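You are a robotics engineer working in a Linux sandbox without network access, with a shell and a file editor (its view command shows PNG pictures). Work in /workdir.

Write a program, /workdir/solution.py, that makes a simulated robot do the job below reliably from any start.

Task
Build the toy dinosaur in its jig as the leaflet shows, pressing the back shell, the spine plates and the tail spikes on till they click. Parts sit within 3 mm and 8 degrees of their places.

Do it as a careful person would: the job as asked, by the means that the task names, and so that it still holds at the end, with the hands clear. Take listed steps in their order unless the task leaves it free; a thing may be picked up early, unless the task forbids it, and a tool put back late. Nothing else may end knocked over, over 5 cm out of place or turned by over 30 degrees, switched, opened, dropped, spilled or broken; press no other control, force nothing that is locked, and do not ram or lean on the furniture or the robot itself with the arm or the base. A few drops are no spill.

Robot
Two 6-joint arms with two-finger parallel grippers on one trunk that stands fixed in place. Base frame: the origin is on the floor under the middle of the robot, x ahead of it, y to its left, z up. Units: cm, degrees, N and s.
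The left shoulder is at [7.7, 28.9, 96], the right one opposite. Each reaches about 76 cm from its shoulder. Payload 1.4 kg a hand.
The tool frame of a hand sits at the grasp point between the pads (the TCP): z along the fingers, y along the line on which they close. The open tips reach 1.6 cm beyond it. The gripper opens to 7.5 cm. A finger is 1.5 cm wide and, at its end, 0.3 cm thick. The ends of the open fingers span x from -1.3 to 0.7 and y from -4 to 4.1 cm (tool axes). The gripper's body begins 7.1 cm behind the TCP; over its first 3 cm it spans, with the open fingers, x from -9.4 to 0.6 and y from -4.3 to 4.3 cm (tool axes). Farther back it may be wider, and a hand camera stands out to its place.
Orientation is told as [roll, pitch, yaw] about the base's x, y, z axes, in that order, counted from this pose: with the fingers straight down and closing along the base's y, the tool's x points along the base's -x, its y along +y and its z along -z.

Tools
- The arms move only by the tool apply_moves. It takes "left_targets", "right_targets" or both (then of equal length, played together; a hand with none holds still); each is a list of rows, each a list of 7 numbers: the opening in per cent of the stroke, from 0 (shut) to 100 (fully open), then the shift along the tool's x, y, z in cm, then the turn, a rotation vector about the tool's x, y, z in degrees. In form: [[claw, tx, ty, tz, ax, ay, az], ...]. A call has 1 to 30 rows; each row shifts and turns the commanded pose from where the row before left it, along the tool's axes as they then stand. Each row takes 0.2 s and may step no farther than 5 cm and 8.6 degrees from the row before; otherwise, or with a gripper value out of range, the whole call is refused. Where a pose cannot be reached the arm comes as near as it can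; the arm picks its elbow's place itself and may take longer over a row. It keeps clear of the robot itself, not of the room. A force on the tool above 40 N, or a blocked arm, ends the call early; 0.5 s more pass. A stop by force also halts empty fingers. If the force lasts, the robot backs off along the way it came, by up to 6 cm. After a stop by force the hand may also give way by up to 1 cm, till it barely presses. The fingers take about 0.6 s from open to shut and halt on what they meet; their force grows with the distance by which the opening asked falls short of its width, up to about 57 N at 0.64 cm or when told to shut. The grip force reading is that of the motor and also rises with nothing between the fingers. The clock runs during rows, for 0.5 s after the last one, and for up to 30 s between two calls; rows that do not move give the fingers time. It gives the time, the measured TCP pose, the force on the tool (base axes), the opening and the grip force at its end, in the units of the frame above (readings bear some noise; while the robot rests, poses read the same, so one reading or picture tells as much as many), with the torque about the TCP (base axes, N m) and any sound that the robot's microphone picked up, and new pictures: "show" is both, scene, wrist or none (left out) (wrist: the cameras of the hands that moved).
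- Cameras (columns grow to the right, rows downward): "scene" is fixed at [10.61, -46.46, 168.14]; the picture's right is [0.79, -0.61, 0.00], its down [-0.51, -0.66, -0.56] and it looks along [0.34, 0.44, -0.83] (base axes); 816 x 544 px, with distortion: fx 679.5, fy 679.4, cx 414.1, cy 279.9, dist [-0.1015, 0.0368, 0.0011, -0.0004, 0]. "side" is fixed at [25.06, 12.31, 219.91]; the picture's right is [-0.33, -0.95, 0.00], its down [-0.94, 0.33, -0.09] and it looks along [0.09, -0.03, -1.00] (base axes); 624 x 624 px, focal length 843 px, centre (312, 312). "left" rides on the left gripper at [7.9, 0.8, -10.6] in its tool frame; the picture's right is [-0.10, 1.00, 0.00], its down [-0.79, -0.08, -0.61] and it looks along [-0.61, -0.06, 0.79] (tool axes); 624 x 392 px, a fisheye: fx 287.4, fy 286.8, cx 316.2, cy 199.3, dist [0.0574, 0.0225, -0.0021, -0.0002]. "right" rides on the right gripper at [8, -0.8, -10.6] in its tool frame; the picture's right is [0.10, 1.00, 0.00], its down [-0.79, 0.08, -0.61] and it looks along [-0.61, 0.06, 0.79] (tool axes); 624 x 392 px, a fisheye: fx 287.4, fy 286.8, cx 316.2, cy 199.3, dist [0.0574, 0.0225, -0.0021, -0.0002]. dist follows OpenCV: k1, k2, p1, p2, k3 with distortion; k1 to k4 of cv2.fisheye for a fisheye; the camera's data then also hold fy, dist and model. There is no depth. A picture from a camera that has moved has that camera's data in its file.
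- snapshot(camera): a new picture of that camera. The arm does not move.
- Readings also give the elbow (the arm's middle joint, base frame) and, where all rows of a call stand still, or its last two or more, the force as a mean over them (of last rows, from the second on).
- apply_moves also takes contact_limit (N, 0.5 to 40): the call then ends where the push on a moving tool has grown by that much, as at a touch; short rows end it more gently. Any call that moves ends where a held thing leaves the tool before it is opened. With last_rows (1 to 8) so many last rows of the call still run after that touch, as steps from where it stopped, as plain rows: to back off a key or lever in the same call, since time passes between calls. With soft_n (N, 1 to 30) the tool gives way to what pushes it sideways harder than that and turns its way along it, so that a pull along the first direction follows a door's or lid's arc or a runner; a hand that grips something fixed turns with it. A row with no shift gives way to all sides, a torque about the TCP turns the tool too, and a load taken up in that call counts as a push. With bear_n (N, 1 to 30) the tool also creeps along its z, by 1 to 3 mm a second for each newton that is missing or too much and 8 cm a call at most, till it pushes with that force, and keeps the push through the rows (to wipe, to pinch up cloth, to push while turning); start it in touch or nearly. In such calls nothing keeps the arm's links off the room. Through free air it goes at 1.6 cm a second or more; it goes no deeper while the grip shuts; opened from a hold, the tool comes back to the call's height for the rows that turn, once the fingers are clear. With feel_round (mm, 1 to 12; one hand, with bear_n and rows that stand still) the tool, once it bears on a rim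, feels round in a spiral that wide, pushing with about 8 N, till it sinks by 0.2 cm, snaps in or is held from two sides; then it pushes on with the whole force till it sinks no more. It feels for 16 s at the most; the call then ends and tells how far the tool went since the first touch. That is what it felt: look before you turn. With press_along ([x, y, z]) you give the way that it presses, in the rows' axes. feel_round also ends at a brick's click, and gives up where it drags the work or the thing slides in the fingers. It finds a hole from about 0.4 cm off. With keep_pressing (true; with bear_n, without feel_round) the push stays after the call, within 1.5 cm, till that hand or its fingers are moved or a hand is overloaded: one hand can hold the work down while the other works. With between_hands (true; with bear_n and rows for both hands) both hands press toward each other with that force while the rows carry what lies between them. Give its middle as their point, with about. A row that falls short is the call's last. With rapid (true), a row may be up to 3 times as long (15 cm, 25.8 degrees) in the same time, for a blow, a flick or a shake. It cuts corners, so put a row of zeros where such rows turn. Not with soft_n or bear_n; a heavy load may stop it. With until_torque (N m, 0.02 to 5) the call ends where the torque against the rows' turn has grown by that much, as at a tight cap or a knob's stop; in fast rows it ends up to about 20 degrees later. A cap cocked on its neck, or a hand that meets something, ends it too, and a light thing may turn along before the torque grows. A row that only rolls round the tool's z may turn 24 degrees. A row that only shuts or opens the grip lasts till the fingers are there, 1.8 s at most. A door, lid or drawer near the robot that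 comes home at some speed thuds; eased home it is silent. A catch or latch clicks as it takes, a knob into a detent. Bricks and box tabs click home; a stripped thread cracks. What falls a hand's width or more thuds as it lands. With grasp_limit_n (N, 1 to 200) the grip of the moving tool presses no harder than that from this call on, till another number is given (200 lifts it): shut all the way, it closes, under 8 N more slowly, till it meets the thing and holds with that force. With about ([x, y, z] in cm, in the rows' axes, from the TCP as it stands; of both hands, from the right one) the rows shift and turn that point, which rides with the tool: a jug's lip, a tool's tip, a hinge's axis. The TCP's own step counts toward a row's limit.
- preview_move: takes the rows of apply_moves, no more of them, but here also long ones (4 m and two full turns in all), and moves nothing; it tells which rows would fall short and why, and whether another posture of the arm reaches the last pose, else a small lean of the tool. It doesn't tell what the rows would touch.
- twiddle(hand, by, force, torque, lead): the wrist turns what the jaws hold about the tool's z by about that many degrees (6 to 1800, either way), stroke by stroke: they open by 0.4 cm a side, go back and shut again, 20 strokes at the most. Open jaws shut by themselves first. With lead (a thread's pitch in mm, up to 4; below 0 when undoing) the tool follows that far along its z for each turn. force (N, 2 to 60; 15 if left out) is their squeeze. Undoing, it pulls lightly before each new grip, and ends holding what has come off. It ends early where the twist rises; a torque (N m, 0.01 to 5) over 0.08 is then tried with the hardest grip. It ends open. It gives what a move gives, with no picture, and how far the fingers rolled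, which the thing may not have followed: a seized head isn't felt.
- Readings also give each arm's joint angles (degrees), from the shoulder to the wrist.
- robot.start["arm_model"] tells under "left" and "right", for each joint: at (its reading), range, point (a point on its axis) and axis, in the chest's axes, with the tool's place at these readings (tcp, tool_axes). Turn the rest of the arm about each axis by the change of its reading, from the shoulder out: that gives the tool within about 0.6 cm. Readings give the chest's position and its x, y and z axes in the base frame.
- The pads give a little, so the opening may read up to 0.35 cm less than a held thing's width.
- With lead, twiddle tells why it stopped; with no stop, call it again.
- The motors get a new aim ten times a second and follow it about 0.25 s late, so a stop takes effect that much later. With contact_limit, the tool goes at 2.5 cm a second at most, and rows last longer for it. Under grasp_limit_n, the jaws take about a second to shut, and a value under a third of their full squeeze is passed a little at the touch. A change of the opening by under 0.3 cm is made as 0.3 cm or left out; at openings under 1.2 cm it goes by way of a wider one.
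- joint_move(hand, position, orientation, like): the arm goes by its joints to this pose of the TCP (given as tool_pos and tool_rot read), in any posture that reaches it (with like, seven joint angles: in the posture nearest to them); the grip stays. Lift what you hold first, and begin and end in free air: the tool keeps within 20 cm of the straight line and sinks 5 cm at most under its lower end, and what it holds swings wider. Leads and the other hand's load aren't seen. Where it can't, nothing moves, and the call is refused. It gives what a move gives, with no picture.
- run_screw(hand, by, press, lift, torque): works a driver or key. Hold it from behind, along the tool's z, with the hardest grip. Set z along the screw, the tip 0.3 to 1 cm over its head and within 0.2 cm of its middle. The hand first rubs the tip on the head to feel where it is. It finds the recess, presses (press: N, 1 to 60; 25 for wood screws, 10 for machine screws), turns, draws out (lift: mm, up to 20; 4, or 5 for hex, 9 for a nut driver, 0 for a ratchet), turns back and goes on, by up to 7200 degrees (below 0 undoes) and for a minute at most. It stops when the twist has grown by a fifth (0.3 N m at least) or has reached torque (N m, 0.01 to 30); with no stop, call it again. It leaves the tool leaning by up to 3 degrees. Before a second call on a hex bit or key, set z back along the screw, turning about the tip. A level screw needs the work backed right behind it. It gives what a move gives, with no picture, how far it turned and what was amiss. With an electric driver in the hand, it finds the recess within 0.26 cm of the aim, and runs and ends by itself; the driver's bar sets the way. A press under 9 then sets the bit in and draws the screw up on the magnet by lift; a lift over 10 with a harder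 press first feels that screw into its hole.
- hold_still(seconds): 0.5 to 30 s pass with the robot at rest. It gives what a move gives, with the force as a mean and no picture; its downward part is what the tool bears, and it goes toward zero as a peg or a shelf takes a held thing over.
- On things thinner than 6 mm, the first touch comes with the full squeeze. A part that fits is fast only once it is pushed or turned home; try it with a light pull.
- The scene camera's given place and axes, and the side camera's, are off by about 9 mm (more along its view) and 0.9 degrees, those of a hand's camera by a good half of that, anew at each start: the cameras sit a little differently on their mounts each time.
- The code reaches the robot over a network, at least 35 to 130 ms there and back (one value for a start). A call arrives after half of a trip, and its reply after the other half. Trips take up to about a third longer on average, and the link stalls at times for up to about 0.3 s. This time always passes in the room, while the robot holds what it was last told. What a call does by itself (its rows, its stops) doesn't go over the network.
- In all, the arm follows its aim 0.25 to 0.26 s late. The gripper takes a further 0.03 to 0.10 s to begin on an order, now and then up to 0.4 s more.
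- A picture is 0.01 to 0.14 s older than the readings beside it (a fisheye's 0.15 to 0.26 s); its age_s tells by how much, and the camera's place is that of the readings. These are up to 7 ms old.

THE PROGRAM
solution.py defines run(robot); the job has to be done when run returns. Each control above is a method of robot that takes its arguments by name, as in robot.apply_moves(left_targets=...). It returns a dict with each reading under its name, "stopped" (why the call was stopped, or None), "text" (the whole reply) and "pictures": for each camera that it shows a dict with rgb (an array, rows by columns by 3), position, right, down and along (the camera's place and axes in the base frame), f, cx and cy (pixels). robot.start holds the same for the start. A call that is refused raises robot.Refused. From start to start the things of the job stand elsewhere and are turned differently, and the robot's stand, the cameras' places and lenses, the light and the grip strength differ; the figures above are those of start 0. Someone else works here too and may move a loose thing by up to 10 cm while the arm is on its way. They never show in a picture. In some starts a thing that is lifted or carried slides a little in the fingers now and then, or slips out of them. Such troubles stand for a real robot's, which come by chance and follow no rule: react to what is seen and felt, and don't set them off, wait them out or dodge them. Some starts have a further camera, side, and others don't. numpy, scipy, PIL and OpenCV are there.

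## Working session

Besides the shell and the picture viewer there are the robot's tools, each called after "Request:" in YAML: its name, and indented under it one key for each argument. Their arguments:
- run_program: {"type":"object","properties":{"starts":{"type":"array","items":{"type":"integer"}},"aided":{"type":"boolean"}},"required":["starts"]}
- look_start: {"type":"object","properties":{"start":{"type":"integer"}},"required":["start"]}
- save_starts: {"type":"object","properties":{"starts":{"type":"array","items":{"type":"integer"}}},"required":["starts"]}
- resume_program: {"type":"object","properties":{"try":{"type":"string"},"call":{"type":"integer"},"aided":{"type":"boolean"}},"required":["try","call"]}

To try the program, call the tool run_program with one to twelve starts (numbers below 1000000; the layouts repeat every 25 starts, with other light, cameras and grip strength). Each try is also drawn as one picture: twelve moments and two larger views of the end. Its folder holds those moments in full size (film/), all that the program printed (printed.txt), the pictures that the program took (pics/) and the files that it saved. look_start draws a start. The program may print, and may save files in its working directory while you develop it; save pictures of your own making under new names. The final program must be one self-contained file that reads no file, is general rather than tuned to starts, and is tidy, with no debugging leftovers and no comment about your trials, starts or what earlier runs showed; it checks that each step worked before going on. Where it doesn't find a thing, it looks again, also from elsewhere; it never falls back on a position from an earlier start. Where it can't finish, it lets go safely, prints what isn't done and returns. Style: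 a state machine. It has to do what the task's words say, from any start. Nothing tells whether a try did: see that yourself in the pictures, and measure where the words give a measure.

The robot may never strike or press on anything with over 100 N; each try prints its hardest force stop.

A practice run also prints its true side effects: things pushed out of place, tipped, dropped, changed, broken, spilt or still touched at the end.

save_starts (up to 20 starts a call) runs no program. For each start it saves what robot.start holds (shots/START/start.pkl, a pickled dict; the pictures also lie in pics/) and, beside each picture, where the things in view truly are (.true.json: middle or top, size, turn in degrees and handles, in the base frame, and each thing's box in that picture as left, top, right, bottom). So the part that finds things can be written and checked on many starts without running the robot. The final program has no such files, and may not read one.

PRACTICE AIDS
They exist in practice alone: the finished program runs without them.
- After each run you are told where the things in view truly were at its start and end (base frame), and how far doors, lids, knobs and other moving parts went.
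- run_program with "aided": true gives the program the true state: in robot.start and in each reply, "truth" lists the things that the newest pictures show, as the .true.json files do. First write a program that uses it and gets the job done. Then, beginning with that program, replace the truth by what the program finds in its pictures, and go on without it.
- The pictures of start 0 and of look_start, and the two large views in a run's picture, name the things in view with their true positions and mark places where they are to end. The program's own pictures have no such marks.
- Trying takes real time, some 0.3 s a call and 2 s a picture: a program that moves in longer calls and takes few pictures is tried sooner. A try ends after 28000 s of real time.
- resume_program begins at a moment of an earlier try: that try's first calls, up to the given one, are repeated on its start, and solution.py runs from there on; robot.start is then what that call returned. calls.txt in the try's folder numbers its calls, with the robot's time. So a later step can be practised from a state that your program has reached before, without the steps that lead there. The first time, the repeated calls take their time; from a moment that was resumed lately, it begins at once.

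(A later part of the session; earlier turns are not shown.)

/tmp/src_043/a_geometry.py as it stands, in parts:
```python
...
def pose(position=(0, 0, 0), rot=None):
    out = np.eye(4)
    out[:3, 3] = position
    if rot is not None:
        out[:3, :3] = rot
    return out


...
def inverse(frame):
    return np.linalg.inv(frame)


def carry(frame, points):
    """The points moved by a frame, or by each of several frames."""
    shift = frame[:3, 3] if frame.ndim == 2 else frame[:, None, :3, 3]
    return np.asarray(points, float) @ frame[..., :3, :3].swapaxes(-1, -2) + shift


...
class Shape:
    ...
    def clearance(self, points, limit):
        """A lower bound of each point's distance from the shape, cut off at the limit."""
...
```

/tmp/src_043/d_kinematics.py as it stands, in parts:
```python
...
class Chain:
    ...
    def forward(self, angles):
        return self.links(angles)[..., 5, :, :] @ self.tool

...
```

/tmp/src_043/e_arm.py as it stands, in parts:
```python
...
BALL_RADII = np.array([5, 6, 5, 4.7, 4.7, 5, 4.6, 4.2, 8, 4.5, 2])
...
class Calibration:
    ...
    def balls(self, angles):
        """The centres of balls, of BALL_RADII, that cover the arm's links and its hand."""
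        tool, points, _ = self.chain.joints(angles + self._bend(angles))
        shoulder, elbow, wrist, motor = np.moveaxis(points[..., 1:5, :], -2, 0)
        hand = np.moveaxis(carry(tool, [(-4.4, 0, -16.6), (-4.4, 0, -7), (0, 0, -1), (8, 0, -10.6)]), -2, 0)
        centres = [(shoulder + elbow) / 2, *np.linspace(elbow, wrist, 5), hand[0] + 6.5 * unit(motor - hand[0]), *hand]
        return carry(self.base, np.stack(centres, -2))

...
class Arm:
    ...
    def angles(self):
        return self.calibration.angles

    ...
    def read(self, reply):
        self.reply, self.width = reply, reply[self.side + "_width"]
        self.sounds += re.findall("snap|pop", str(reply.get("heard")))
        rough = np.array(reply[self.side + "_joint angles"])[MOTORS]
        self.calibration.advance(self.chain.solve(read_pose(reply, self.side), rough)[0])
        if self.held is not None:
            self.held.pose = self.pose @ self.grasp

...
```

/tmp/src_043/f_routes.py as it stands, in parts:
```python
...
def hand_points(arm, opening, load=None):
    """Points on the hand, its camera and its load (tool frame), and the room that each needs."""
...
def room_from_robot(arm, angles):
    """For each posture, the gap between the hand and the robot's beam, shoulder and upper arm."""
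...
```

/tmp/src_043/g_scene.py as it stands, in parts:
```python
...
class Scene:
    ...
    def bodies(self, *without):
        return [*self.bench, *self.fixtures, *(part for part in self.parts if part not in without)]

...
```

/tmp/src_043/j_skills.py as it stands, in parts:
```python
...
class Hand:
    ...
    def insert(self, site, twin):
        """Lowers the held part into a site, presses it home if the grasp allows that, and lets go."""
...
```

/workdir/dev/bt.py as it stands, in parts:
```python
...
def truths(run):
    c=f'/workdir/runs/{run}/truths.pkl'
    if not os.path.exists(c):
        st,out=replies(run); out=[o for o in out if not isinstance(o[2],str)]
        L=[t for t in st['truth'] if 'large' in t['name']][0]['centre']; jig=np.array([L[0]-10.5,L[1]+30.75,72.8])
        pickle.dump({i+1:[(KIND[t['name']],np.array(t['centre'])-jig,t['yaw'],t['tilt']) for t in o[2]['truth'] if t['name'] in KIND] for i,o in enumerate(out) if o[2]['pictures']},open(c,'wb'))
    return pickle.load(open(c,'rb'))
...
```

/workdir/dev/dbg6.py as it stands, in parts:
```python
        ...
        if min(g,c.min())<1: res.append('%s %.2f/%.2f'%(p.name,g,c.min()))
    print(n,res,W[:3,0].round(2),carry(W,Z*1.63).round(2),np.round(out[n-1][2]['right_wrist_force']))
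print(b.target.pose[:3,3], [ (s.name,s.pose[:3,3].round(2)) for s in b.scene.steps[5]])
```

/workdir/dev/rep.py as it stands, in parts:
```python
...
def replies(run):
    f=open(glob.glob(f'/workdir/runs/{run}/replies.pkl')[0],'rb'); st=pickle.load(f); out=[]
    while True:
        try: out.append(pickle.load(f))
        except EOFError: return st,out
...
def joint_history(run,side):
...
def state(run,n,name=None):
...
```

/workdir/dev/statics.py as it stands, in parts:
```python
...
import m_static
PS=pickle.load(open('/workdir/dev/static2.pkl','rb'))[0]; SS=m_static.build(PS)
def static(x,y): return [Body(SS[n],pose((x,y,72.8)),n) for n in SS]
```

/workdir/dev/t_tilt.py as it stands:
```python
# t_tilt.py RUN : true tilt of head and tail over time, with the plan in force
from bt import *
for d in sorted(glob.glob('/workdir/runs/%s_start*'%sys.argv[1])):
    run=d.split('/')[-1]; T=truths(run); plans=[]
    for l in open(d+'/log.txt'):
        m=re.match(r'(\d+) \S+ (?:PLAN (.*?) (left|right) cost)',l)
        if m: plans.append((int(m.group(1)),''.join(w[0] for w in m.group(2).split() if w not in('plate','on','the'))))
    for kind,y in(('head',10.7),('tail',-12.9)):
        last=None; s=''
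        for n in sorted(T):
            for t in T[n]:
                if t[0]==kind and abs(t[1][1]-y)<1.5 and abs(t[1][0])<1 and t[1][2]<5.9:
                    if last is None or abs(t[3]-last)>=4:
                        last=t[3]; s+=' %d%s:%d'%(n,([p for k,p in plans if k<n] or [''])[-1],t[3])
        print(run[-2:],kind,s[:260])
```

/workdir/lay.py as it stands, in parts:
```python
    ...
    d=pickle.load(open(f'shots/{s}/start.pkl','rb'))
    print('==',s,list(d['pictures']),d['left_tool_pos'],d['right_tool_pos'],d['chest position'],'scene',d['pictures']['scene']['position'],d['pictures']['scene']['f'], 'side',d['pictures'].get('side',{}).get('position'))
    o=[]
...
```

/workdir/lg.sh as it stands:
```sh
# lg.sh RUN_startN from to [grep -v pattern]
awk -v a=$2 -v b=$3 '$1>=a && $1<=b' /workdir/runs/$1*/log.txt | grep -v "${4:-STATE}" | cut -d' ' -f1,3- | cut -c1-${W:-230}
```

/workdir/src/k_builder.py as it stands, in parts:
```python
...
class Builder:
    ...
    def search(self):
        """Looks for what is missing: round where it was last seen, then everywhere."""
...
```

View /workdir/v/a.png

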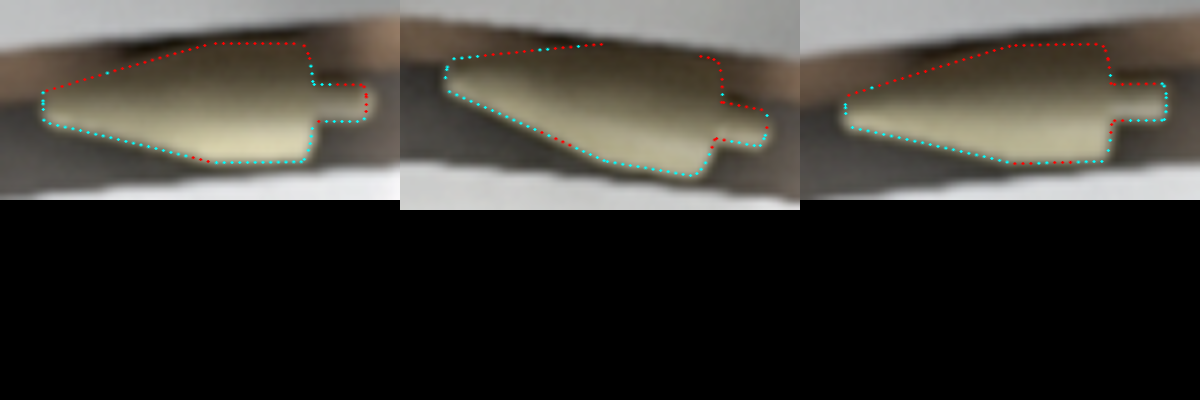

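```bash
cd /workdir/dev && python3 zoom.py 043_start82 0 -3.9,-35.6,0.6 3.5 2206 2213 2218 2232 2235 2259 2293 2296; sed -n 80,88p ../src/b1_models.py; cd ..; W=200 bash lg.sh 043_start82 2206 2241 | grep lower; grep -a "PLAN tail spike" runs/043_start82/log.txt | cut -c1-130 | head -8;  python3 - <<'EOF'
import sys; sys.path.insert(0,'/workdir/dev')
from rep import *
st,out=replies('043_start82'); out=[o for o in out if not isinstance(o[2],str)]
for n in range(2235,2243): r=out[n-1][2]; print(n,r['right_tool_pos'],r['right_wrist_force'],r['right_joint angles'],r['right_width'])
EOF
```

```text
    jig_rims = [(rectangle(-2.6, 2.6, -6.87, 6.87, 3.8), Z)]
    for half, y0, y1 in ((1.65, 11.04, 13.51), (2.19, -17.99, -14.33)):
        jig.append((box(-half, half, y0, y1, 1, 4.2), WHITE))
        jig += [(box(side * half, side * (half - 0.35), y0, y1, 4.2, 4.69), WHITE) for side in (1, -1)]
        top = rectangle(0.35 - half, half - 0.35, y0, y1, 4.2)
        jig_rims += [(top[:2], Z), (top[2:4], Z)]
    racks = [(3.5, 11.98, -42.75, -23.77), (-3, 0, -40.75, -24.76)]
    rack_rims = [(rectangle(*rack, 1.2), Z) for rack in racks]
    rack_rims += [(circle((-1.5, -38.76 + 4 * k, 1.2), 0.26), Z) for k in range(4)]
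2216   lower 5,-14,127 35,-0,85 8,6,37 5,7,28 2,7,5 4,-8,-6 -4,9,71 -15,4,31 -27,3,7 -25,0,2
1803 2095s PLAN tail spike right cost 11.8 from [-12.  -39.2   0.6] to tail spike [-0.  0.  0.]  [[0.0, 1.0, 0.0], [0.87, 0.0, -0.
1933 2251s PLAN tail spike right cost 11.3 from [-17.1 -35.3   0.6] to tail spike [ 0. -0. -0.]  [[0.0, 1.0, 0.0], [0.87, 0.0, -0.
2002 2334s PLAN tail spike right cost 29.9 from [ -4.1 -35.9   0.6] to None [ -9.6 -19.6   0.6] rough [[0.19, -0.98, -0.0], [0.85,
2047 2397s PLAN tail spike left cost 26.8 from [ 13.4 -13.7   0.6] to None [-12.7  -7.1   0.6] rough [[-0.1, 0.99, -0.14], [0.64, 
2092 2470s PLAN tail spike left cost 16.1 from [-12.9  -8.3   0.6] to None [-10.    4.8   0.6]  [[0.0, 1.0, 0.0], [0.99, 0.0, 0.13
2130 2539s PLAN tail spike left cost 11.4 from [-10.5   4.    0.6] to tail spike [-0. -0.  0.]  [[0.0, 1.0, 0.0], [0.87, 0.0, -0.5
2202 2625s PLAN tail spike right cost 26.9 from [ -4.2 -35.9   0.9] to None [-10.    8.8   0.6] rough [[-0.05, -1.0, -0.01], [0.81
2232 2681s PLAN tail spike right cost 34.7 from [ -3.9 -35.6   0.6] to None [ -9.7 -11.5   0.6] rough [[0.1, -0.84, -0.53], [0.64,
2235 [45.5, -21.06, 78.85] [-0.1, 0.5, 2.0] [10.6, 25.5, 0.0, 142.7, -39.7, 79.5, -20.5] 2.54
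2236 [45.72, -21.37, 77.69] [0.3, 0.3, 4.1] [6.8, 31.6, 0.0, 145.2, -52.9, 71.6, -19.2] 2.54
2237 [45.85, -21.72, 76.76] [0.3, 0.4, 7.0] [2.8, 38.8, 0.0, 146.2, -65.7, 63.4, -16.3] 2.54
2238 [45.87, -21.75, 76.75] [-5.0, 0.3, 12.4] [2.7, 38.9, 0.0, 146.2, -65.8, 63.4, -16.3] 2.54
2239 [45.96, -21.77, 76.78] [-7.2, -0.8, 19.6] [2.7, 39.1, 0.0, 146.2, -66.3, 63.5, -15.8] 2.54
2240 [46.01, -21.82, 76.73] [-10.7, -2.1, 29.2] [2.6, 39.3, 0.0, 146.1, -66.5, 63.6, -15.5] 2.54
2241 [46.09, -22.01, 76.86] [-0.1, 1.1, 3.9] [2.5, 38.9, 0.0, 146.1, -66.3, 64.2, -14.9] 2.54
2242 [46.1, -22.01, 76.88] [-0.6, -0.1, 4.9] [2.5, 38.9, 0.0, 146.1, -66.3, 64.1, -14.9] 2.54
```

View /workdir/v/a.png

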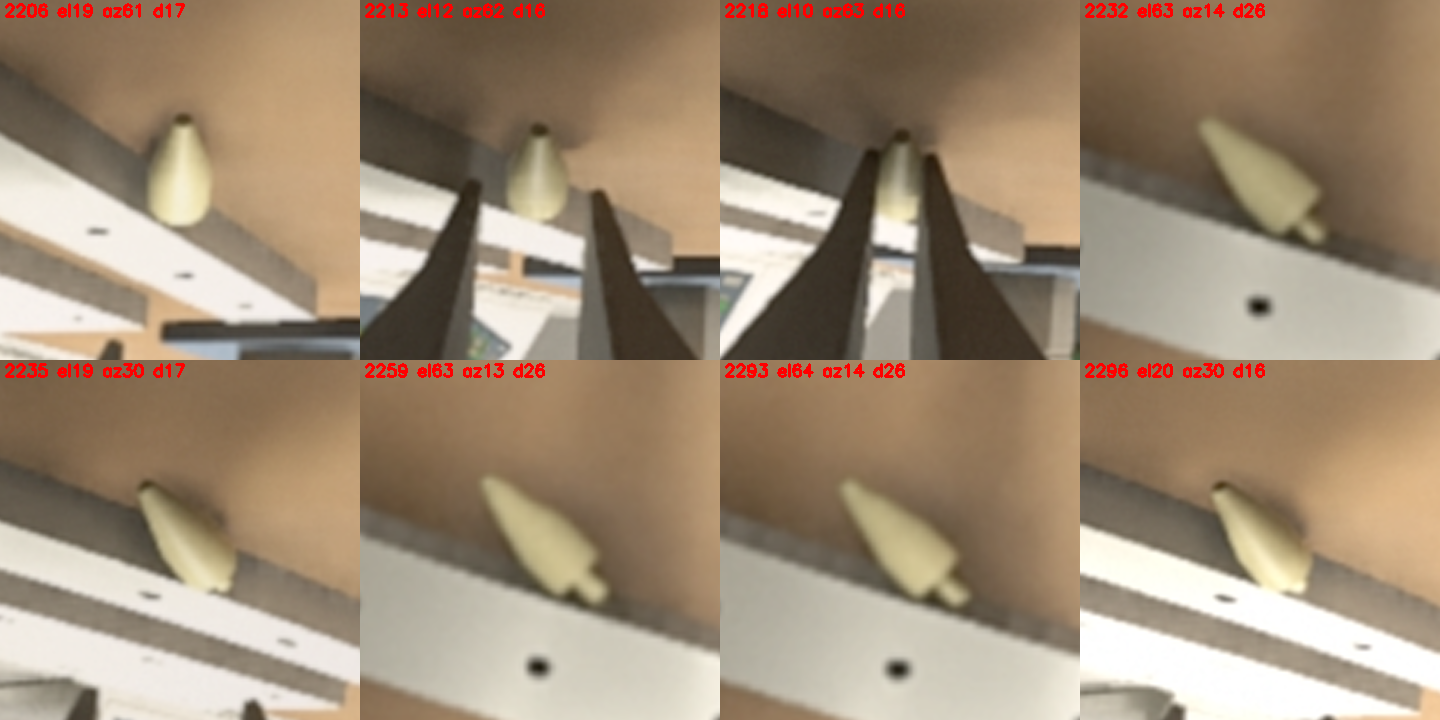

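```bash
cd /workdir/dev && cat > t_ct.py <<'EOF'
# t_ct.py RUN n : nearest things to the hand at call n
from bt import *
run=sys.argv[1]; st,out=replies(run); out=[o for o in out if not isinstance(o[2],str)]
for n in map(int,sys.argv[2:]):
    b=state(run,n+3); side=[k for k in out[n-1][1] if 'targets' in k][0][:-8]; arm=[a for a in b.arms if a.side==side][0]; arm.read(out[n-1][2])
    pts,needs=hand_points(arm,arm.width); W=carry(arm.pose,pts); o=[]
    for body in b.scene.bodies():
        c=body.shape.clearance(carry(inverse(body.pose),W),3); k=c.argmin()
        if c[k]<1.2: o.append('%s %.2f at %s'%(body.name,c[k],pts[k].round(1)))
    print(n,arm.pose[:3,3].round(1),'z',arm.pose[:3,2].round(2),o,'low %.2f'%W[:,2].min(),'robot %.1f'%room_from_robot(arm,arm.angles[None])[0],arm.angles.round(0),'balls z',(arm.calibration.balls(arm.angles)[:,2]-BALL_RADII).round(1))
print(arm.chain.low,arm.chain.high,arm.chain.safe)
EOF
python3 t_ct.py 043_start82 2216 2238; python3 - <<'EOF'
import re,glob,collections
rows=[]
for d in sorted(glob.glob('/workdir/runs/04[013]_start*')+glob.glob('/workdir/runs/039_start*')):
    cur=None
    for l in open(d+'/log.txt'):
        m=re.search(r' PLAN tail spike (\w+) cost (\S+) from \[(.*?)\] to (.*?) \[.*?\] (rough)?',l)
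        if m: cur=[d[-11:-8]+'_'+d[-2:],float(m.group(2)),m.group(3).split(),m.group(4),bool(m.group(5)),None]; rows.append(cur)
        elif cur and cur[5] is None:
            if 'MISHAP' in l: cur[5]=l.split('MISHAP')[1].strip()[:26]
            elif 'STATE deliver' in l: cur[5]='ok'
print(collections.Counter((r[4],r[5]) for r in rows if r[1]<1e9))
print([(r[0],round(r[1]),[round(float(v)) for v in r[2][:2]],r[5][:14]) for r in rows if r[4] and r[5]!='ok'])
print(sorted(round(r[1]) for r in rows if r[4] and r[5]=='ok'))
EOF
```

```text
2216 [ -5.  -37.3   1.7] z [ 0.35  0.63 -0.69] ['mat 0.06 at [0.8 1.3 1.6]', 'racks -0.03 at [-0.8 -1.3  1.6]'] low 0.06 robot 20.7 [  1.  37. 125. -11.  53. -55.] balls z [28.6 38.2 33.9 28.9 23.6 18.  14.7 12.1  1.7 -2.1  1.2]
2238 [ -5.1 -36.9   3.1] z [ 0.72  0.51 -0.47] ['mat 0.58 at [  9.1  -0.4 -12. ]', 'racks 0.36 at [ 0.8 -1.6  1.6]', 'spike 0.96 at [0.8 1.3 1.6]'] low 0.59 robot 13.4 [  3.  39. 146. -66.  63. -16.] balls z [28.3 37.5 32.3 26.4 20.1 13.6 15.6 10.5  2.2 -0.9 -1.1]
[-148.  -88.    2.  -88.    2. -118.] [173. 118. 175.  88. 178. 118.] (array([-143.,  -60.,   30.,  -83.,   25., -113.]), array([168., 110., 170.,  83., 155., 113.]))
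Counter({(False, 'ok'): 119, (True, 'ok'): 29, (True, 'the spike is not where it '): 8, (True, "the fingers don't get roun"): 3, (False, 'the fingers missed the spi'): 1, (True, 'the fingers missed the spi'): 1, (True, 'the arm found no way'): 1, (True, 'stopped in row 11 (right h'): 1, (True, 'the spike slipped out'): 1, (True, 'stopped in row 1 (right ha'): 1})
[('041_70', 27, [-16, -15], 'the fingers do'), ('043_75', 27, [16, -38], 'the fingers mi'), ('043_77', 25, [18, -46], 'the arm found '), ('043_77', 23, [18, -46], 'stopped in row'), ('043_77', 28, [18, -46], 'the fingers do'), ('043_79', 27, [3, -28], 'the spike is n'), ('043_79', 28, [3, -28], 'the spike is n'), ('043_79', 30, [3, -28], 'the spike is n'), ('043_79', 31, [3, -28], 'the spike is n'), ('043_79', 39, [3, -28], 'the spike is n'), ('043_79', 40, [3, -28], 'the spike is n'), ('043_79', 54, [3, -28], 'the spike is n'), ('043_82', 27, [-4, -36], 'the spike slip'), ('043_82', 35, [-4, -36], 'stopped in row'), ('043_82', 38, [-4, -36], 'the spike is n'), ('043_83', 29, [8, -8], 'the fingers do')]
[16, 16, 17, 17, 17, 18, 18, 18, 19, 19, 19, 19, 19, 20, 20, 20, 21, 21, 21, 21, 23, 24, 25, 26, 27, 30, 30, 31, 40]
```

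```bash
cd /workdir/dev && python3 t_tilt.py 043 | grep -v ":[0-3]$" | cut -c1-280; grep -a "PLAN\|MISHAP\| press \|PRESS" ../runs/043_start80/log.txt | awk '$1>900 && $1<2400' | sed 's/ [0-9]*s / /; s/from.*to /to /; s/ plate//g' | cut -c1-125
```

```text
80 tail  594t:0 1380sh:88 2127mt:92 2290mt:176
939   press 17 [-1.8 3.4 -6.1|1.2 0.3 0.0] [2.6, -0.1, 14.1] ['snap']
951 PLAN large on the back right cost 6.7 to large on the back [-0. -0.  0.]  [[0.0, 1.0, 0.0], [0.61, 0.0, -0.79], [-0.68, 0
965 MISHAP the fingers don't get round the large 
970 PLAN large on the back right cost 9.3 to medium on the back [ 0. -0.  0.]  [[1.0, 0.0, 0.0], [0.0, -0.5, -0.87], [0.0, 0.
1025 PLAN large on the back left cost 1.1 to large on the back [0. 0. 0.]  [[0.0, -1.0, 0.0], [0.0, 0.0, -1.0], [0.1, 0.0, 2.
1125   press 17 [-1.4 -1.0 -5.2|-0.3 0.4 0.1] [-3.3, 2.0, 13.6] ['snap']
1138 PLAN medium on the back right cost 3.2 to medium on the back [ 0. -0.  0.]  [[0.0, -1.0, 0.0], [-0.61, 0.0, -0.79], [0.6
1246   press 17 [-1.5 -3.9 -5.3|-1.1 0.3 -0.0] [-3.8, -1.9, 14.5] ['snap']
1258 PLAN small on the back right cost 2.1 to small on the back [ 0.  0. -0.]  [[0.0, 1.0, 0.0], [0.5, 0.0, -0.87], [-0.58, 0
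1344   press 17 [-0.5 -3.6 -4.4|-1.0 -0.0 -0.2] [1.0, 0.9, 15.3] ['snap']
1356 PLAN small on the head right cost 12.6 to medium on the tail [ 0. -0.  0.]  [[0.0, 1.0, 0.0], [0.61, 0.0, -0.79], [-0.68
1607 MISHAP the small does not go in 
1613 REPLAN cost 11.6 to rack [0. 0. 0.]
1647 PLAN small on the head left cost 4.4 to small on the head [-0.  0.  0.]  [[0.0, -1.0, 0.0], [-0.79, 0.0, -0.61], [0.84, 
1700   press 17 [-3.1 2.7 -6.0|0.9 0.3 -0.1] [0.0, 0.1, 14.5] ['snap']
1712 PLAN medium on the tail right cost 11.4 to small on the tail [0. 0. 0.]  [[1.0, 0.0, 0.0], [0.0, -0.26, -0.97], [0.0, 0.
1986 MISHAP the medium does not go in 
1992 REPLAN cost 11.6 to small on the tail [0. 0. 0.]
2205 MISHAP the medium does not go in 
2211 REPLAN cost 17.8 to rack [0. 0. 0.]
2238 PLAN medium on the tail right cost 4.7 to medium on the tail [0. 0. 0.]  [[0.0, 1.0, 0.0], [0.38, 0.0, -0.92], [-0.47, 0
2281   press 17 [-23.3 -22.9 -51.1|-5.7 5.3 -0.1] [-1.6, -0.5, 3.1] []
2318   press 32 [-5.2 -6.4 -10.9|-1.9 1.3 0.3] [-1.2, 0.0, 26.9] []
2357 MISHAP the medium is not where it should be 
2363 PLAN medium on the tail left cost 2.4 to medium on the tail [-0. -0. -0.]  [[0.0, 1.0, 0.0], [0.26, 0.0, -0.97], [-0.35,
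```

```bash
cd /workdir/dev && W=175 bash ../lg.sh 043_start80 1290 1425 | grep -v "STATE" | head -30; python3 - <<'EOF'
import sys; sys.path.insert(0,'/workdir/dev')
from bt import *
T=truths('043_start80')
for n in sorted(T):
    if 1100<n<1420: print(n,[(t[0][:2],t[1].round(1).tolist(),t[3]) for t in T[n] if t[0] in('tail','belly')],end='; ')
EOF
```

```text
1309   enter -5,0,5 -4,1,3 > [1.9 1.5 6.1|0.1 -0.6 -0.0] -47 b57 f-2,-1,1(12) f2,5,-0(19) f6,0,4(26) f21,11,2(35) f19,5,2(35) f22,11,2(46) f30,-2,1(52) f48,22,2(59) b61 [0.6 5
1311  look#1311 0.76 [0.8 -1.3 0.0|-0.1 0.0 -0.1] | belly 0.59 [0.6 0.5 0.0|0.1 -0.0 0.4]
1311   seat [2.0 4.2 8.8|0.9 0.5 -0.8] axes [ 0.  1. -0.]
1315  look#1315 0.79 [0.2 0.1 -0.6|0.0 -0.1 0.1] | belly 0.68 [-0.1 0.9 0.0|0.2 -0.3 0.1]
1315   held 0.57 [-0.0 -0.1 0.4|0.7 -4.2 0.2] w 0.38
1317  look#1317 0.74 [0.3 -1.2 0.1|-0.3 -0.2 0.1]
1318  look#1318 0.87 [0.2 -0.2 0.4|0.0 -0.0 -0.0]
1319   EXAMINE 2 0.74 [0.2 -0.2 -0.2|0.5 -0.4 -0.1] [0.74 0.69 0.71 0.7  0.68 0.72 0.7  0.69 0.71]
1325  look#1325 0.77 [-0.1 0.2 0.5|-0.0 -0.0 0.1] | belly 0.62 [0.2 -1.2 -0.0|-0.3 -0.1 -0.0]
1339   enter -6,5,14 -10,5,-2 > [-0.5 -0.3 6.6|-0.1 0.2 -0.1] -39 b61 f1,-2,1(12) f3,3,2(18) f5,-1,4(25) f13,14,-9(34) f15,10,-56(37) b4 [-1.6 0.9 0.4|0.2 0.9 -0.9] 3.4
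1341  look#1341 0.78 [0.0 -0.3 -0.2|-0.1 0.0 0.0] | belly 0.60 [-0.5 -0.9 -0.0|-0.4 0.2 -1.0]
1341   seat [0.0 1.2 0.7|0.3 0.9 0.1] axes [ 0.  1. -0.]
1344   ! apply_moves None snap 
1344   press 17 [-0.5 -3.6 -4.4|-1.0 -0.0 -0.2] [1.0, 0.9, 15.3] ['snap']
1356  look#1356 0.78 [0.0 0.2 -0.5|0.0 0.0 0.0] | belly 0.67 [0.1 1.5 0.0|0.7 -0.2 0.3]
1356 PLAN small plate on the head right cost 12.6 from [ 10.5 -25.8   1.8] to medium plate on the tail [ 0. -0.  0.]  [[0.0, 1.0, 0.0], [0.61, 0.0, -0.79], [-0.68, 0.0, 2.15]]
1359  look#1359 0.74 [-1.3 1.5 0.3|0.0 0.2 0.2] | small plate 0.93 [-0.3 -0.1 0.0|-0.4 1.0 1.3]
1370  look#1370 0.63 [-2.1 0.1 0.7|-0.2 0.2 0.1] | small plate 0.80 [0.1 0.2 -0.2|0.5 -0.0 -0.9]
1371   lower -1,-13,153 19,-10,142 31,-5,118 -7,-7,35 -4,-7,38 13,-3,43 -7,5,-28 -26,6,32 -32,5,-13
1371   at grasp [-3.2 0.5 -1.3|0.2 0.7 0.3]
1373   width 0.38 of 0.5 force 58.0
1374  look#1374 0.64 [-0.5 -0.1 0.2|0.0 0.0 -0.1] | small plate 0.72 [-0.1 0.1 0.2|-0.4 1.6 0.6]
1374   grasp [-0.5 -0.2 -1.7|-1.4 0.8 0.8] glimpse [-0.2 0.0 0.4|-0.3 0.4 0.1]
1382  look#1382 0.75 [0.5 -1.3 -0.3|-0.1 -0.1 0.0] | tail 0.39 [2.4 -5.3 -0.3|1.1 7.8 5.4] | belly 0.63 [-0.2 -0.9 -0.1|0.3 0.1 -1.0]
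1382   held 0.67 [-0.2 -0.0 -0.2|0.9 -1.5 0.5] w 0.38
1390  look#1390 0.80 [-0.1 -0.8 0.5|-0.1 -0.1 0.0] | tail 0.24 [0.0 0.0 0.0|0.0 0.0 0.0] | belly 0.58 [-0.3 -0.3 0.0|-0.1 0.3 0.1]
1395   enter -20,-31,14 -7,-21,-1 > [1.7 -0.6 6.4|-0.1 -0.2 -0.1] -32 HIGH
1399  look#1399 0.77 [0.0 -0.5 -0.7|-0.1 0.0 -0.0] | tail 0.34 [0.0 0.0 0.0|0.0 0.0 0.0] | belly 0.58 [-0.3 0.5 -0.0|0.2 0.3 0.4]
1399   held 0.68 [-0.3 0.0 -0.1|0.2 -0.9 0.2] w 0.38
1405  look#1405 0.80 [-0.2 -0.5 0.5|-0.0 -0.0 0.0] | tail 0.23 [0.0 0.0 0.0|0.0 0.0 0.0] | belly 0.57 [0.2 -0.5 0.0|-0.2 -0.5 -0.2]
1101 [('be', [-0.1, 0.2, 4.5], 0), ('ta', [-0.1, -12.4, 5.5], 0)]; 1122 [('be', [-0.1, 0.2, 4.5], 0), ('ta', [-0.1, -12.4, 5.5], 0)]; 1138 [('be', [-0.1, 0.2, 4.5], 0), ('ta', [-0.1, -12.4, 5.5], 0)]; 1142 [('be', [-0.1, 0.2, 4.5], 0), ('ta', [-0.1, -12.4, 5.5], 0)]; 1149 [('be', [-0.1, 0.2, 4.5], 0), ('ta', [-0.1, -12.4, 5.5], 0)]; 1160 [('be', [-0.1, 0.2, 4.5], 0), ('ta', [-0.1, -12.4, 5.5], 0)]; 1168 [('be', [-0.1, 0.2, 4.5], 0), ('ta', [-0.1, -12.4, 5.5], 0)]; 1183 [('be', [-0.1, 0.2, 4.5], 0), ('ta', [-0.1, -12.4, 5.5], 0)]; 1211 [('be', [0.0, 0.2, 4.5], 0), ('ta', [-0.1, -12.4, 5.5], 0)]; 1214 [('be', [0.0, 0.2, 4.5], 0), ('ta', [-0.1, -12.4, 5.5], 0)]; 1222 [('be', [0.0, 0.2, 4.5], 0), ('ta', [-0.1, -12.4, 5.5], 0)]; 1243 [('be', [0.0, 0.1, 4.5], 1), ('ta', [-0.1, -12.4, 5.6], 0)]; 1258 [('be', [0.0, 0.2, 4.5], 0), ('ta', [-0.1, -12.4, 5.5], 0)]; 1261 [('be', [0.0, 0.2, 4.5], 0), ('ta', [-0.1, -12.4, 5.5], 0)]; 1268 [('be', [0.0, 0.2, 4.5], 0), ('ta', [-0.1, -12.4, 5.5], 0)]; 1275 [('be', [0.0, 0.2, 4.5], 0), ('ta', [-0.1, -12.4, 5.5], 0)]; 1281 [('be', [0.0, 0.2, 4.5], 0), ('ta', [-0.1, -12.4, 5.5], 0)]; 1287 [('be', [0.0, 0.2, 4.5], 0), ('ta', [-0.1, -12.4, 5.5], 0)]; 1311 [('be', [0.1, 0.2, 4.5],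 0), ('ta', [0.0, -12.4, 5.5], 0)]; 1315 [('be', [0.1, 0.2, 4.5], 0), ('ta', [0.0, -12.4, 5.5], 0)]; 1317 [('be', [0.1, 0.2, 4.5], 0), ('ta', [0.0, -12.4, 5.5], 0)]; 1318 [('be', [0.1, 0.2, 4.5], 0), ('ta', [0.0, -12.4, 5.5], 0)]; 1325 [('be', [0.1, 0.2, 4.5], 0), ('ta', [0.0, -12.4, 5.5], 0)]; 1341 [('be', [0.0, 0.2, 4.5], 0), ('ta', [-0.1, -12.4, 5.5], 0)]; 1356 [('be', [0.0, 0.1, 4.5], 0), ('ta', [0.0, -12.4, 5.5], 0)]; 1359 [('be', [0.0, 0.1, 4.5], 0), ('ta', [0.0, -12.4, 5.5], 0)]; 1370 [('be', [0.0, 0.1, 4.5], 0), ('ta', [0.0, -12.4, 5.5], 0)]; 1374 [('be', [0.0, 0.1, 4.5], 0), ('ta', [0.0, -12.4, 5.5], 0)]; 1380 [('be', [0.0, 0.2, 4.5], 0), ('ta', [-0.5, -12.4, 5.7], 88)]; 1381 [('be', [0.0, 0.2, 4.5], 0), ('ta', [-0.5, -12.4, 5.7], 88)]; 1382 [('be', [0.0, 0.2, 4.5], 0), ('ta', [-0.5, -12.4, 5.7], 88)]; 1390 [('be', [0.0, 0.2, 4.5], 0), ('ta', [-0.5, -12.4, 5.7], 88)]; 1399 [('be', [0.0, 0.2, 4.5], 0), ('ta', [-0.5, -12.4, 5.7], 88)]; 1405 [('be', [0.0, 0.2, 4.5], 0), ('ta', [-0.5, -12.4, 5.7], 88)]; 
```

```bash
cd /workdir/dev && cat t_rt.py; python3 - <<'EOF'
import sys; sys.path.insert(0,'/workdir/dev')
from rep import *
st,out=replies('043_start80'); out=[o for o in out if not isinstance(o[2],str)]
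for n in range(1374,1385):
    name,kw,r=out[n-1]; k=[k for k in kw if 'targets' in k][0]; s=k[:-8]; print(n,s,len(kw[k]),r['time'],r[s+'_tool_pos'],r[s+'_wrist_force'],r[s+'_joint angles'],r.get('heard'))
EOF
python3 t_rt.py 043_start80 right 1379
```

```text
# t_rt.py RUN side n : commanded path of call n and its clearance
from rep import *
run,side,n=sys.argv[1],sys.argv[2],int(sys.argv[3]); st,out=replies(run); b=state(run,n); arm=[a for a in b.arms if a.side==side][0]
ch,H=joint_history(run,side); k=[i for i,h in enumerate(H) if h[0]==n][0]; q=H[k-1][2]; lag=H[k-1][3]-q; cmd=ch.forward(q)
pts,needs=hand_points(arm,1.0); bodies=[x for x in b.scene.bodies() if x is not arm.held]
for row in out[n-1][1][side+'_targets']:
    cmd=cmd@pose(row[1:4],rotation(row[4:])); q=ch.solve(cmd,q)[0]; t=arm.calibration.tool(q+lag)
    r=[(round(float(room(carry(t,pts)[None],needs,[x],9,-np.inf).min()),1),x.name) for x in bodies]
    print(t[:3,3].round(1),carry(t,arm.mount[:3,3]).round(1),q.round(0),sorted(r)[:3])
1374 right 1 1639.4 [57.06, -16.7, 75.92] [3.2, 0.5, 0.4] [6.7, 77.9, 0.0, 31.8, 70.3, 50.3, -81.6] None
1375 right 1 1640.6 [57.36, -16.74, 76.85] [10.9, 0.3, -2.4] [6.6, 78.9, 0.0, 27.8, 73.1, 50.2, -81.6] None
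1376 right 1 1641.5 [57.05, -16.79, 77.41] [-1.1, -0.4, -0.4] [6.5, 78.3, 0.0, 27.7, 74.5, 50.2, -81.6] None
1377 right 1 1642.4 [56.55, -16.77, 77.23] [3.2, 0.1, -3.6] [6.6, 79.8, 0.0, 25.2, 77.1, 50.2, -81.6] None
1378 right 2 1643.4 [58.02, -16.6, 82.42] [-1.0, -0.1, -0.3] [6.6, 74.7, 0.0, 23.5, 78.6, 50.2, -81.5] None
1379 right 13 1646.6 [48.28, -0.74, 86.38] [-2.1, -3.2, 1.3] [28.6, 41.9, 0.0, 77.4, 36.7, 59.2, -54.1] None
1380 right 1 1647.4 [45.92, -0.71, 85.49] [-6.3, -3.5, -1.7] [29.4, 41.9, 0.0, 78.8, 39.7, 57.7, -53.5] None
1381 right 1 1648.2 [46.14, -0.57, 85.71] [-7.1, -3.0, -0.9] [29.5, 41.9, 0.0, 78.3, 39.6, 57.7, -53.5] None
1382 right 1 1649.1 [46.14, -0.56, 85.72] [-6.2, -3.8, -0.5] [29.5, 41.9, 0.0, 78.3, 39.6, 57.7, -53.5] None
1383 right 1 1651.1 [44.78, -0.49, 83.82] [-1.3, -0.6, 0.1] [29.5, 45.2, 0.0, 76.7, 43.1, 54.9, -55.9] None
1384 right 1 1651.9 [45.26, -0.16, 83.01] [-6.8, -2.2, 0.0] [29.2, 47.6, 0.0, 74.5, 44.0, 53.4, -59.8] None
[ 11.9 -26.2  11. ] [ 12.6 -39.4  14.6] [  7.  74.  23.  79.  50. -82.] [(8.0, 'racks'), (8.2, 'jig'), (9.0, 'back')]
[ 11.8 -25.6  11.1] [ 12.5 -38.7  14.7] [  7.  73.  24.  78.  51. -81.] [(8.1, 'racks'), (8.3, 'jig'), (9.0, 'back')]
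[ 11.5 -24.3  11.3] [ 12.2 -37.5  15. ] [  9.  71.  28.  76.  51. -79.] [(8.3, 'jig'), (8.3, 'racks'), (9.0, 'back')]
[ 10.9 -22.4  11.7] [ 11.6 -35.5  15.4] [ 11.  69.  33.  72.  52. -76.] [(7.4, 'jig'), (8.7, 'racks'), (9.0, 'back')]
[  9.9 -19.9  12.1] [ 10.6 -33.1  15.8] [ 14.  65.  40.  67.  52. -73.] [(6.2, 'tail'), (6.7, 'jig'), (9.0, 'back')]
[  8.6 -17.5  12.5] [  9.3 -30.7  16.2] [ 17.  61.  46.  62.  53. -69.] [(6.0, 'jig'), (6.6, 'tail'), (9.0, 'back')]
[  7.1 -15.3  12.8] [  7.8 -28.4  16.6] [ 20.  57.  53.  57.  54. -66.] [(6.3, 'jig'), (6.4, 'tail'), (7.0, 'back')]
[  5.3 -13.2  13.1] [  5.9 -26.3  16.9] [ 22.  53.  60.  52.  55. -62.] [(4.9, 'tail'), (5.6, 'belly'), (5.9, 'back')]
[  3.3 -11.3  13.4] [  3.9 -24.4  17.1] [ 25.  49.  67.  48.  56. -58.] [(4.5, 'small plate'), (4.6, 'back'), (4.8, 'tail')]
[ 1.6 -9.9 13.6] [  2.2 -23.1  17.2] [ 28.  46.  72.  44.  56. -56.] [(3.3, 'back'), (3.4, 'small plate'), (5.0, 'tail')]
[ 0.5 -9.1 13.7] [  1.  -22.3  17.2] [ 29.  44.  75.  42.  57. -54.] [(3.0, 'back'), (3.2, 'small plate'), (4.7, 'medium plate')]
[-0.1 -8.7 13.7] [  0.4 -21.9  17.3] [ 30.  43.  77.  40.  57. -53.] [(2.8, 'back'), (3.0, 'small plate'), (4.4, 'medium plate')]
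[-0.1 -8.7 13.7] [  0.4 -21.9  17.3] [ 30.  43.  77.  40.  57. -53.] [(2.8, 'back'), (3.0, 'small plate'), (4.4, 'medium plate')]
```

```bash
cd /workdir/dev && python3 - <<'EOF'
import sys; sys.path.insert(0,'/workdir/dev')
from rep import *
ch,H=joint_history('043_start80','right')
np.set_printoptions(precision=1,suppress=True)
for n,k,c,q,r in H:
    if 1357<=n<=1383: print(n,k,c,'lag',q-c,'tool',ch.forward(q)[:3,3]-ch.forward(c)[:3,3],r['right_wrist_force'])
EOF
cat t_osc.py
```

```text
1357 0 [ 34.7  53.2  49.3  60.5  63.3 -49.1] lag [ 0.1  1.5 -0.8  0.4 -0.1  0.1] tool [-0.1  0.1 -1. ] [-0.3, -0.3, -1.7]
1358 13 [  6.6  71.9  34.6  72.4  50.9 -80.8] lag [ 0.4 -0.3 -0.7  0.2  0.7  0.4] tool [0.2 0.2 0.5] [-0.7, 0.5, 0.7]
1359 0 [  6.6  71.9  34.6  72.4  50.9 -80.8] lag [ 0.4 -0.5 -0.3 -0.1  0.7  0.5] tool [0.2 0.2 0.5] [-0.7, 0.8, 0.4]
1360 1 [  6.5  74.6  31.5  73.7  50.9 -81.6] lag [ 0.4 -0.2  0.1  0.4  0.4  0.4] tool [-0.3  0.2  0.1] [-8.8, 0.5, 0.4]
1361 1 [  6.3  78.3  26.3  76.   50.8 -82.6] lag [ 0.5 -0.   0.1  1.   0.5  0.7] tool [-0.6  0.3 -0. ] [-7.2, 0.0, 0.4]
1362 1 [  6.2  77.7  26.2  75.   50.7 -82.8] lag [ 0.2  0.7 -0.6  0.4  0.2  0.5] tool [-0.2  0.1 -0.4] [8.6, -0.1, -2.1]
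1363 1 [  6.5  76.7  27.2  76.1  51.1 -82.7] lag [ 0.2  1.  -0.4 -0.1 -0.1  0.4] tool [-0.2  0.2 -0.7] [9.5, 0.0, -1.3]
1364 1 [  6.5  76.6  28.7  74.1  50.6 -82.8] lag [ 0.1 -0.8  2.4 -1.3  0.3  0.6] tool [-0.3 -0.  -0.4] [-7.7, -1.0, 0.2]
1365 1 [  6.5  77.   29.6  73.3  50.4 -82.9] lag [ 0.  -0.2 -0.1 -0.   0.4  0.5] tool [ 0.1 -0.   0.1] [6.9, -0.2, -0.2]
1366 1 [  6.5  77.3  30.6  72.6  50.2 -82.9] lag [ 0.1  0.3 -0.7  0.6  0.4  0.4] tool [-0.1  0.   0. ] [-10.3, -0.7, 1.5]
1367 1 [  6.6  77.5  30.9  72.1  50.1 -82.8] lag [ 0.2 -0.7  0.5  0.1  0.6  0.4] tool [-0.1 -0.   0.4] [-0.2, 0.1, -0.4]
1368 1 [  6.6  77.8  31.2  71.7  50.  -82.8] lag [ 0.2 -1.9  1.8 -1.   0.6  0.4] tool [ 0.2 -0.   0.8] [3.2, -1.0, 0.5]
1369 1 [  6.6  78.2  31.5  71.4  49.9 -82.8] lag [ 0.1 -0.7  0.1  0.   0.3  0.2] tool [ 0.2 -0.   0.5] [-1.3, 0.7, 1.8]
1370 0 [  6.6  78.2  31.5  71.4  49.9 -82.8] lag [ 0.  -0.8  0.3 -0.1  0.3  0.3] tool [ 0.2 -0.   0.5] [-2.0, -0.1, 0.2]
1371 1 [  6.5  78.4  31.7  70.7  50.3 -81.6] lag [ 0.1 -0.8  0.7 -0.2  0.   0.1] tool [-0.   0.1  0.4] [-3.8, -1.8, 0.3]
1372 0 [  6.5  78.4  31.7  70.7  50.3 -81.6] lag [ 0.1 -1.2  1.7 -1.3 -0.1 -0.1] tool [0.2 0.1 0.3] [-1.4, -0.3, 0.7]
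1373 0 [  6.5  78.4  31.7  70.7  50.3 -81.6] lag [ 0.2 -0.  -0.8  0.1  0.  -0.1] tool [0.3 0.2 0.3] [3.6, 0.9, 2.1]
1374 0 [  6.5  78.4  31.7  70.7  50.3 -81.6] lag [ 0.2 -0.2 -0.5 -0.1  0.   0.1] tool [0.3 0.2 0.3] [3.2, 0.5, 0.4]
1375 1 [  6.5  77.7  28.6  72.7  50.3 -81.6] lag [ 0.1  1.2 -0.9  0.4 -0.   0.1] tool [-0.2  0.  -0.7] [10.9, 0.3, -2.4]
1376 1 [  6.5  76.5  29.8  73.6  50.3 -81.6] lag [ 0.1  1.9 -2.2  0.9 -0.1  0.1] tool [-0.1  0.1 -0.7] [-1.1, -0.4, -0.4]
1377 1 [  6.5  78.3  24.3  77.4  50.3 -81.6] lag [ 0.1  1.8  0.2 -0.  -0.1  0.1] tool [-0.7  0.1 -1.7] [3.2, 0.1, -3.6]
1378 2 [  6.5  75.8  22.7  79.5  50.4 -81.5] lag [ 0.1 -0.5 -0.3 -0.4 -0.1  0. ] tool [0.4 0.2 0.6] [-1.0, -0.1, -0.3]
1379 12 [ 29.7  43.3  76.8  40.3  56.9 -53. ] lag [-1.1 -1.3  0.5 -3.6  2.3 -1.1] tool [ 2.3 -0.6  1. ] [-2.1, -3.2, 1.3]
1380 0 [ 29.7  43.3  76.8  40.3  56.9 -53. ] lag [-0.2 -1.3  1.8 -0.6  0.9 -0.5] tool [-0.1 -0.6  0.1] [-6.3, -3.5, -1.7]
1381 0 [ 29.7  43.3  76.8  40.3  56.9 -53. ] lag [-0.2 -1.3  1.4 -0.7  0.8 -0.4] tool [ 0.1 -0.4  0.4] [-7.1, -3.0, -0.9]
1382 0 [ 29.7  43.3  76.8  40.3  56.9 -53. ] lag [-0.2 -1.3  1.4 -0.7  0.8 -0.4] tool [ 0.1 -0.4  0.4] [-6.2, -3.8, -0.5]
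1383 1 [ 29.6  46.3  75.7  43.4  54.3 -56.6] lag [-0.1 -1.1  0.9 -0.2  0.6  0.7] tool [-0.  -0.3  0.4] [-1.3, -0.6, 0.1]
from rep import *
for d in sorted(glob.glob('/workdir/runs/%s_start*'%sys.argv[1])):
    run=d.split('/')[-1]; st,out=replies(run); s=''; tot=0
    for n in range(1,len(out)-1):
        name,kw,r=out[n-1]; nx=out[n]
        if isinstance(r,str) or isinstance(nx[2],str): continue
        for side in('left','right'):
            k=side+'_targets'
            if len(kw.get(k,[]))>=6 and nx[1].get('show')=='wrist' and k in nx[1]:
                tot+=1; dd=np.array(nx[2][side+'_tool_pos'])-r[side+'_tool_pos']
                if length(dd)>.13: s+=' %d%s(%.1f J3 %.0f>%.0f)'%(n,side[0],10*length(dd),out[n-2][2][side+'_joint angles'][3],r[side+'_joint angles'][3])
    print(run[-2:],tot,s)
```

```bash
cd /workdir/dev && python3 t_osc.py 043 | cut -c1-330; python3 - <<'EOF'
import sys; sys.path.insert(0,'/workdir/dev')
from rep import *
# motion during still rows vs J3
import collections
D=collections.defaultdict(list)
for s in (75,77,80,82,83):
    st,out=replies('043_start%d'%s); out=[o for o in out if not isinstance(o[2],str)]
    for a,b in zip(out,out[1:]):
        for side in('left','right'):
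            k=side+'_targets'
            if k not in b[1] and b[0]=='apply_moves' or k in b[1] and b[1].get('show')=='wrist':
                q0,q1=np.array(a[2][side+'_joint angles']),np.array(b[2][side+'_joint angles'])
                if k in b[1]: D[min(int(q1[3]//5*5),70)].append(np.abs(q1-q0).max())
for k in sorted(D): print(k,len(D[k]),np.percentile(D[k],[50,80,100]).round(1))
EOF
```

```text
73 80  81r(1.3 J3 95>112) 1418r(1.7 J3 59>133)
74 80  27l(1.7 J3 96>102) 322r(2.0 J3 55>77) 422l(3.4 J3 121>61) 1053r(2.1 J3 108>72) 1575r(2.1 J3 129>63) 1597r(2.1 J3 64>68)
75 92  285r(1.3 J3 109>46) 308r(3.7 J3 48>78) 932r(1.5 J3 61>78) 953r(1.7 J3 77>50) 1229l(1.3 J3 108>31) 1249l(1.4 J3 24>78) 1495r(1.5 J3 114>96) 1567r(2.1 J3 117>129) 1683r(3.3 J3 117>52)
76 75  423l(1.3 J3 47>109) 1609r(1.3 J3 62>125)
77 79  62l(4.5 J3 52>42) 202l(3.2 J3 95>54) 627l(3.4 J3 109>38) 683l(2.3 J3 25>70) 707l(3.8 J3 68>49) 1197r(1.9 J3 106>52) 1861l(2.7 J3 108>36)
78 78  1791l(1.6 J3 89>47)
79 94  37l(1.4 J3 60>100) 609l(1.7 J3 107>112)
80 103  124l(1.4 J3 138>90) 392l(1.7 J3 46>38) 954r(2.8 J3 109>31) 995l(1.4 J3 108>54) 1379r(25.2 J3 24>77) 2289r(3.5 J3 55>52)
81 69  71l(2.3 J3 111>57) 126l(1.8 J3 73>103) 568l(2.9 J3 33>39) 1267r(1.4 J3 68>111) 1516r(2.5 J3 117>49) 1710r(1.3 J3 113>132)
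82 102  622l(2.1 J3 111>64) 1346r(1.9 J3 49>88) 1398l(2.2 J3 109>51) 1963r(4.7 J3 111>40)
83 106  334l(1.4 J3 30>55) 444l(1.9 J3 101>44) 622l(3.9 J3 24>32) 1553l(1.8 J3 108>131) 1679r(1.6 J3 92>73) 2556r(1.9 J3 49>65) 2738r(2.7 J3 119>53) 2812r(1.5 J3 108>29)
84 73  288l(1.8 J3 31>54) 526r(1.7 J3 54>97) 644l(1.5 J3 74>61) 728r(1.4 J3 109>63) 1118r(1.5 J3 92>66)
20 3 [0.1 1.1 1.7]
25 2 [0.2 0.2 0.2]
30 21 [0.1 0.2 0.5]
35 23 [0.1 0.1 0.5]
40 38 [0.  0.1 1.9]
45 131 [0.  0.1 0.8]
50 200 [0.  0.1 0.5]
55 201 [0.  0.1 1.2]
60 147 [0.  0.1 0.6]
65 115 [0.  0.1 0.6]
70 757 [0.  0.1 3. ]
```

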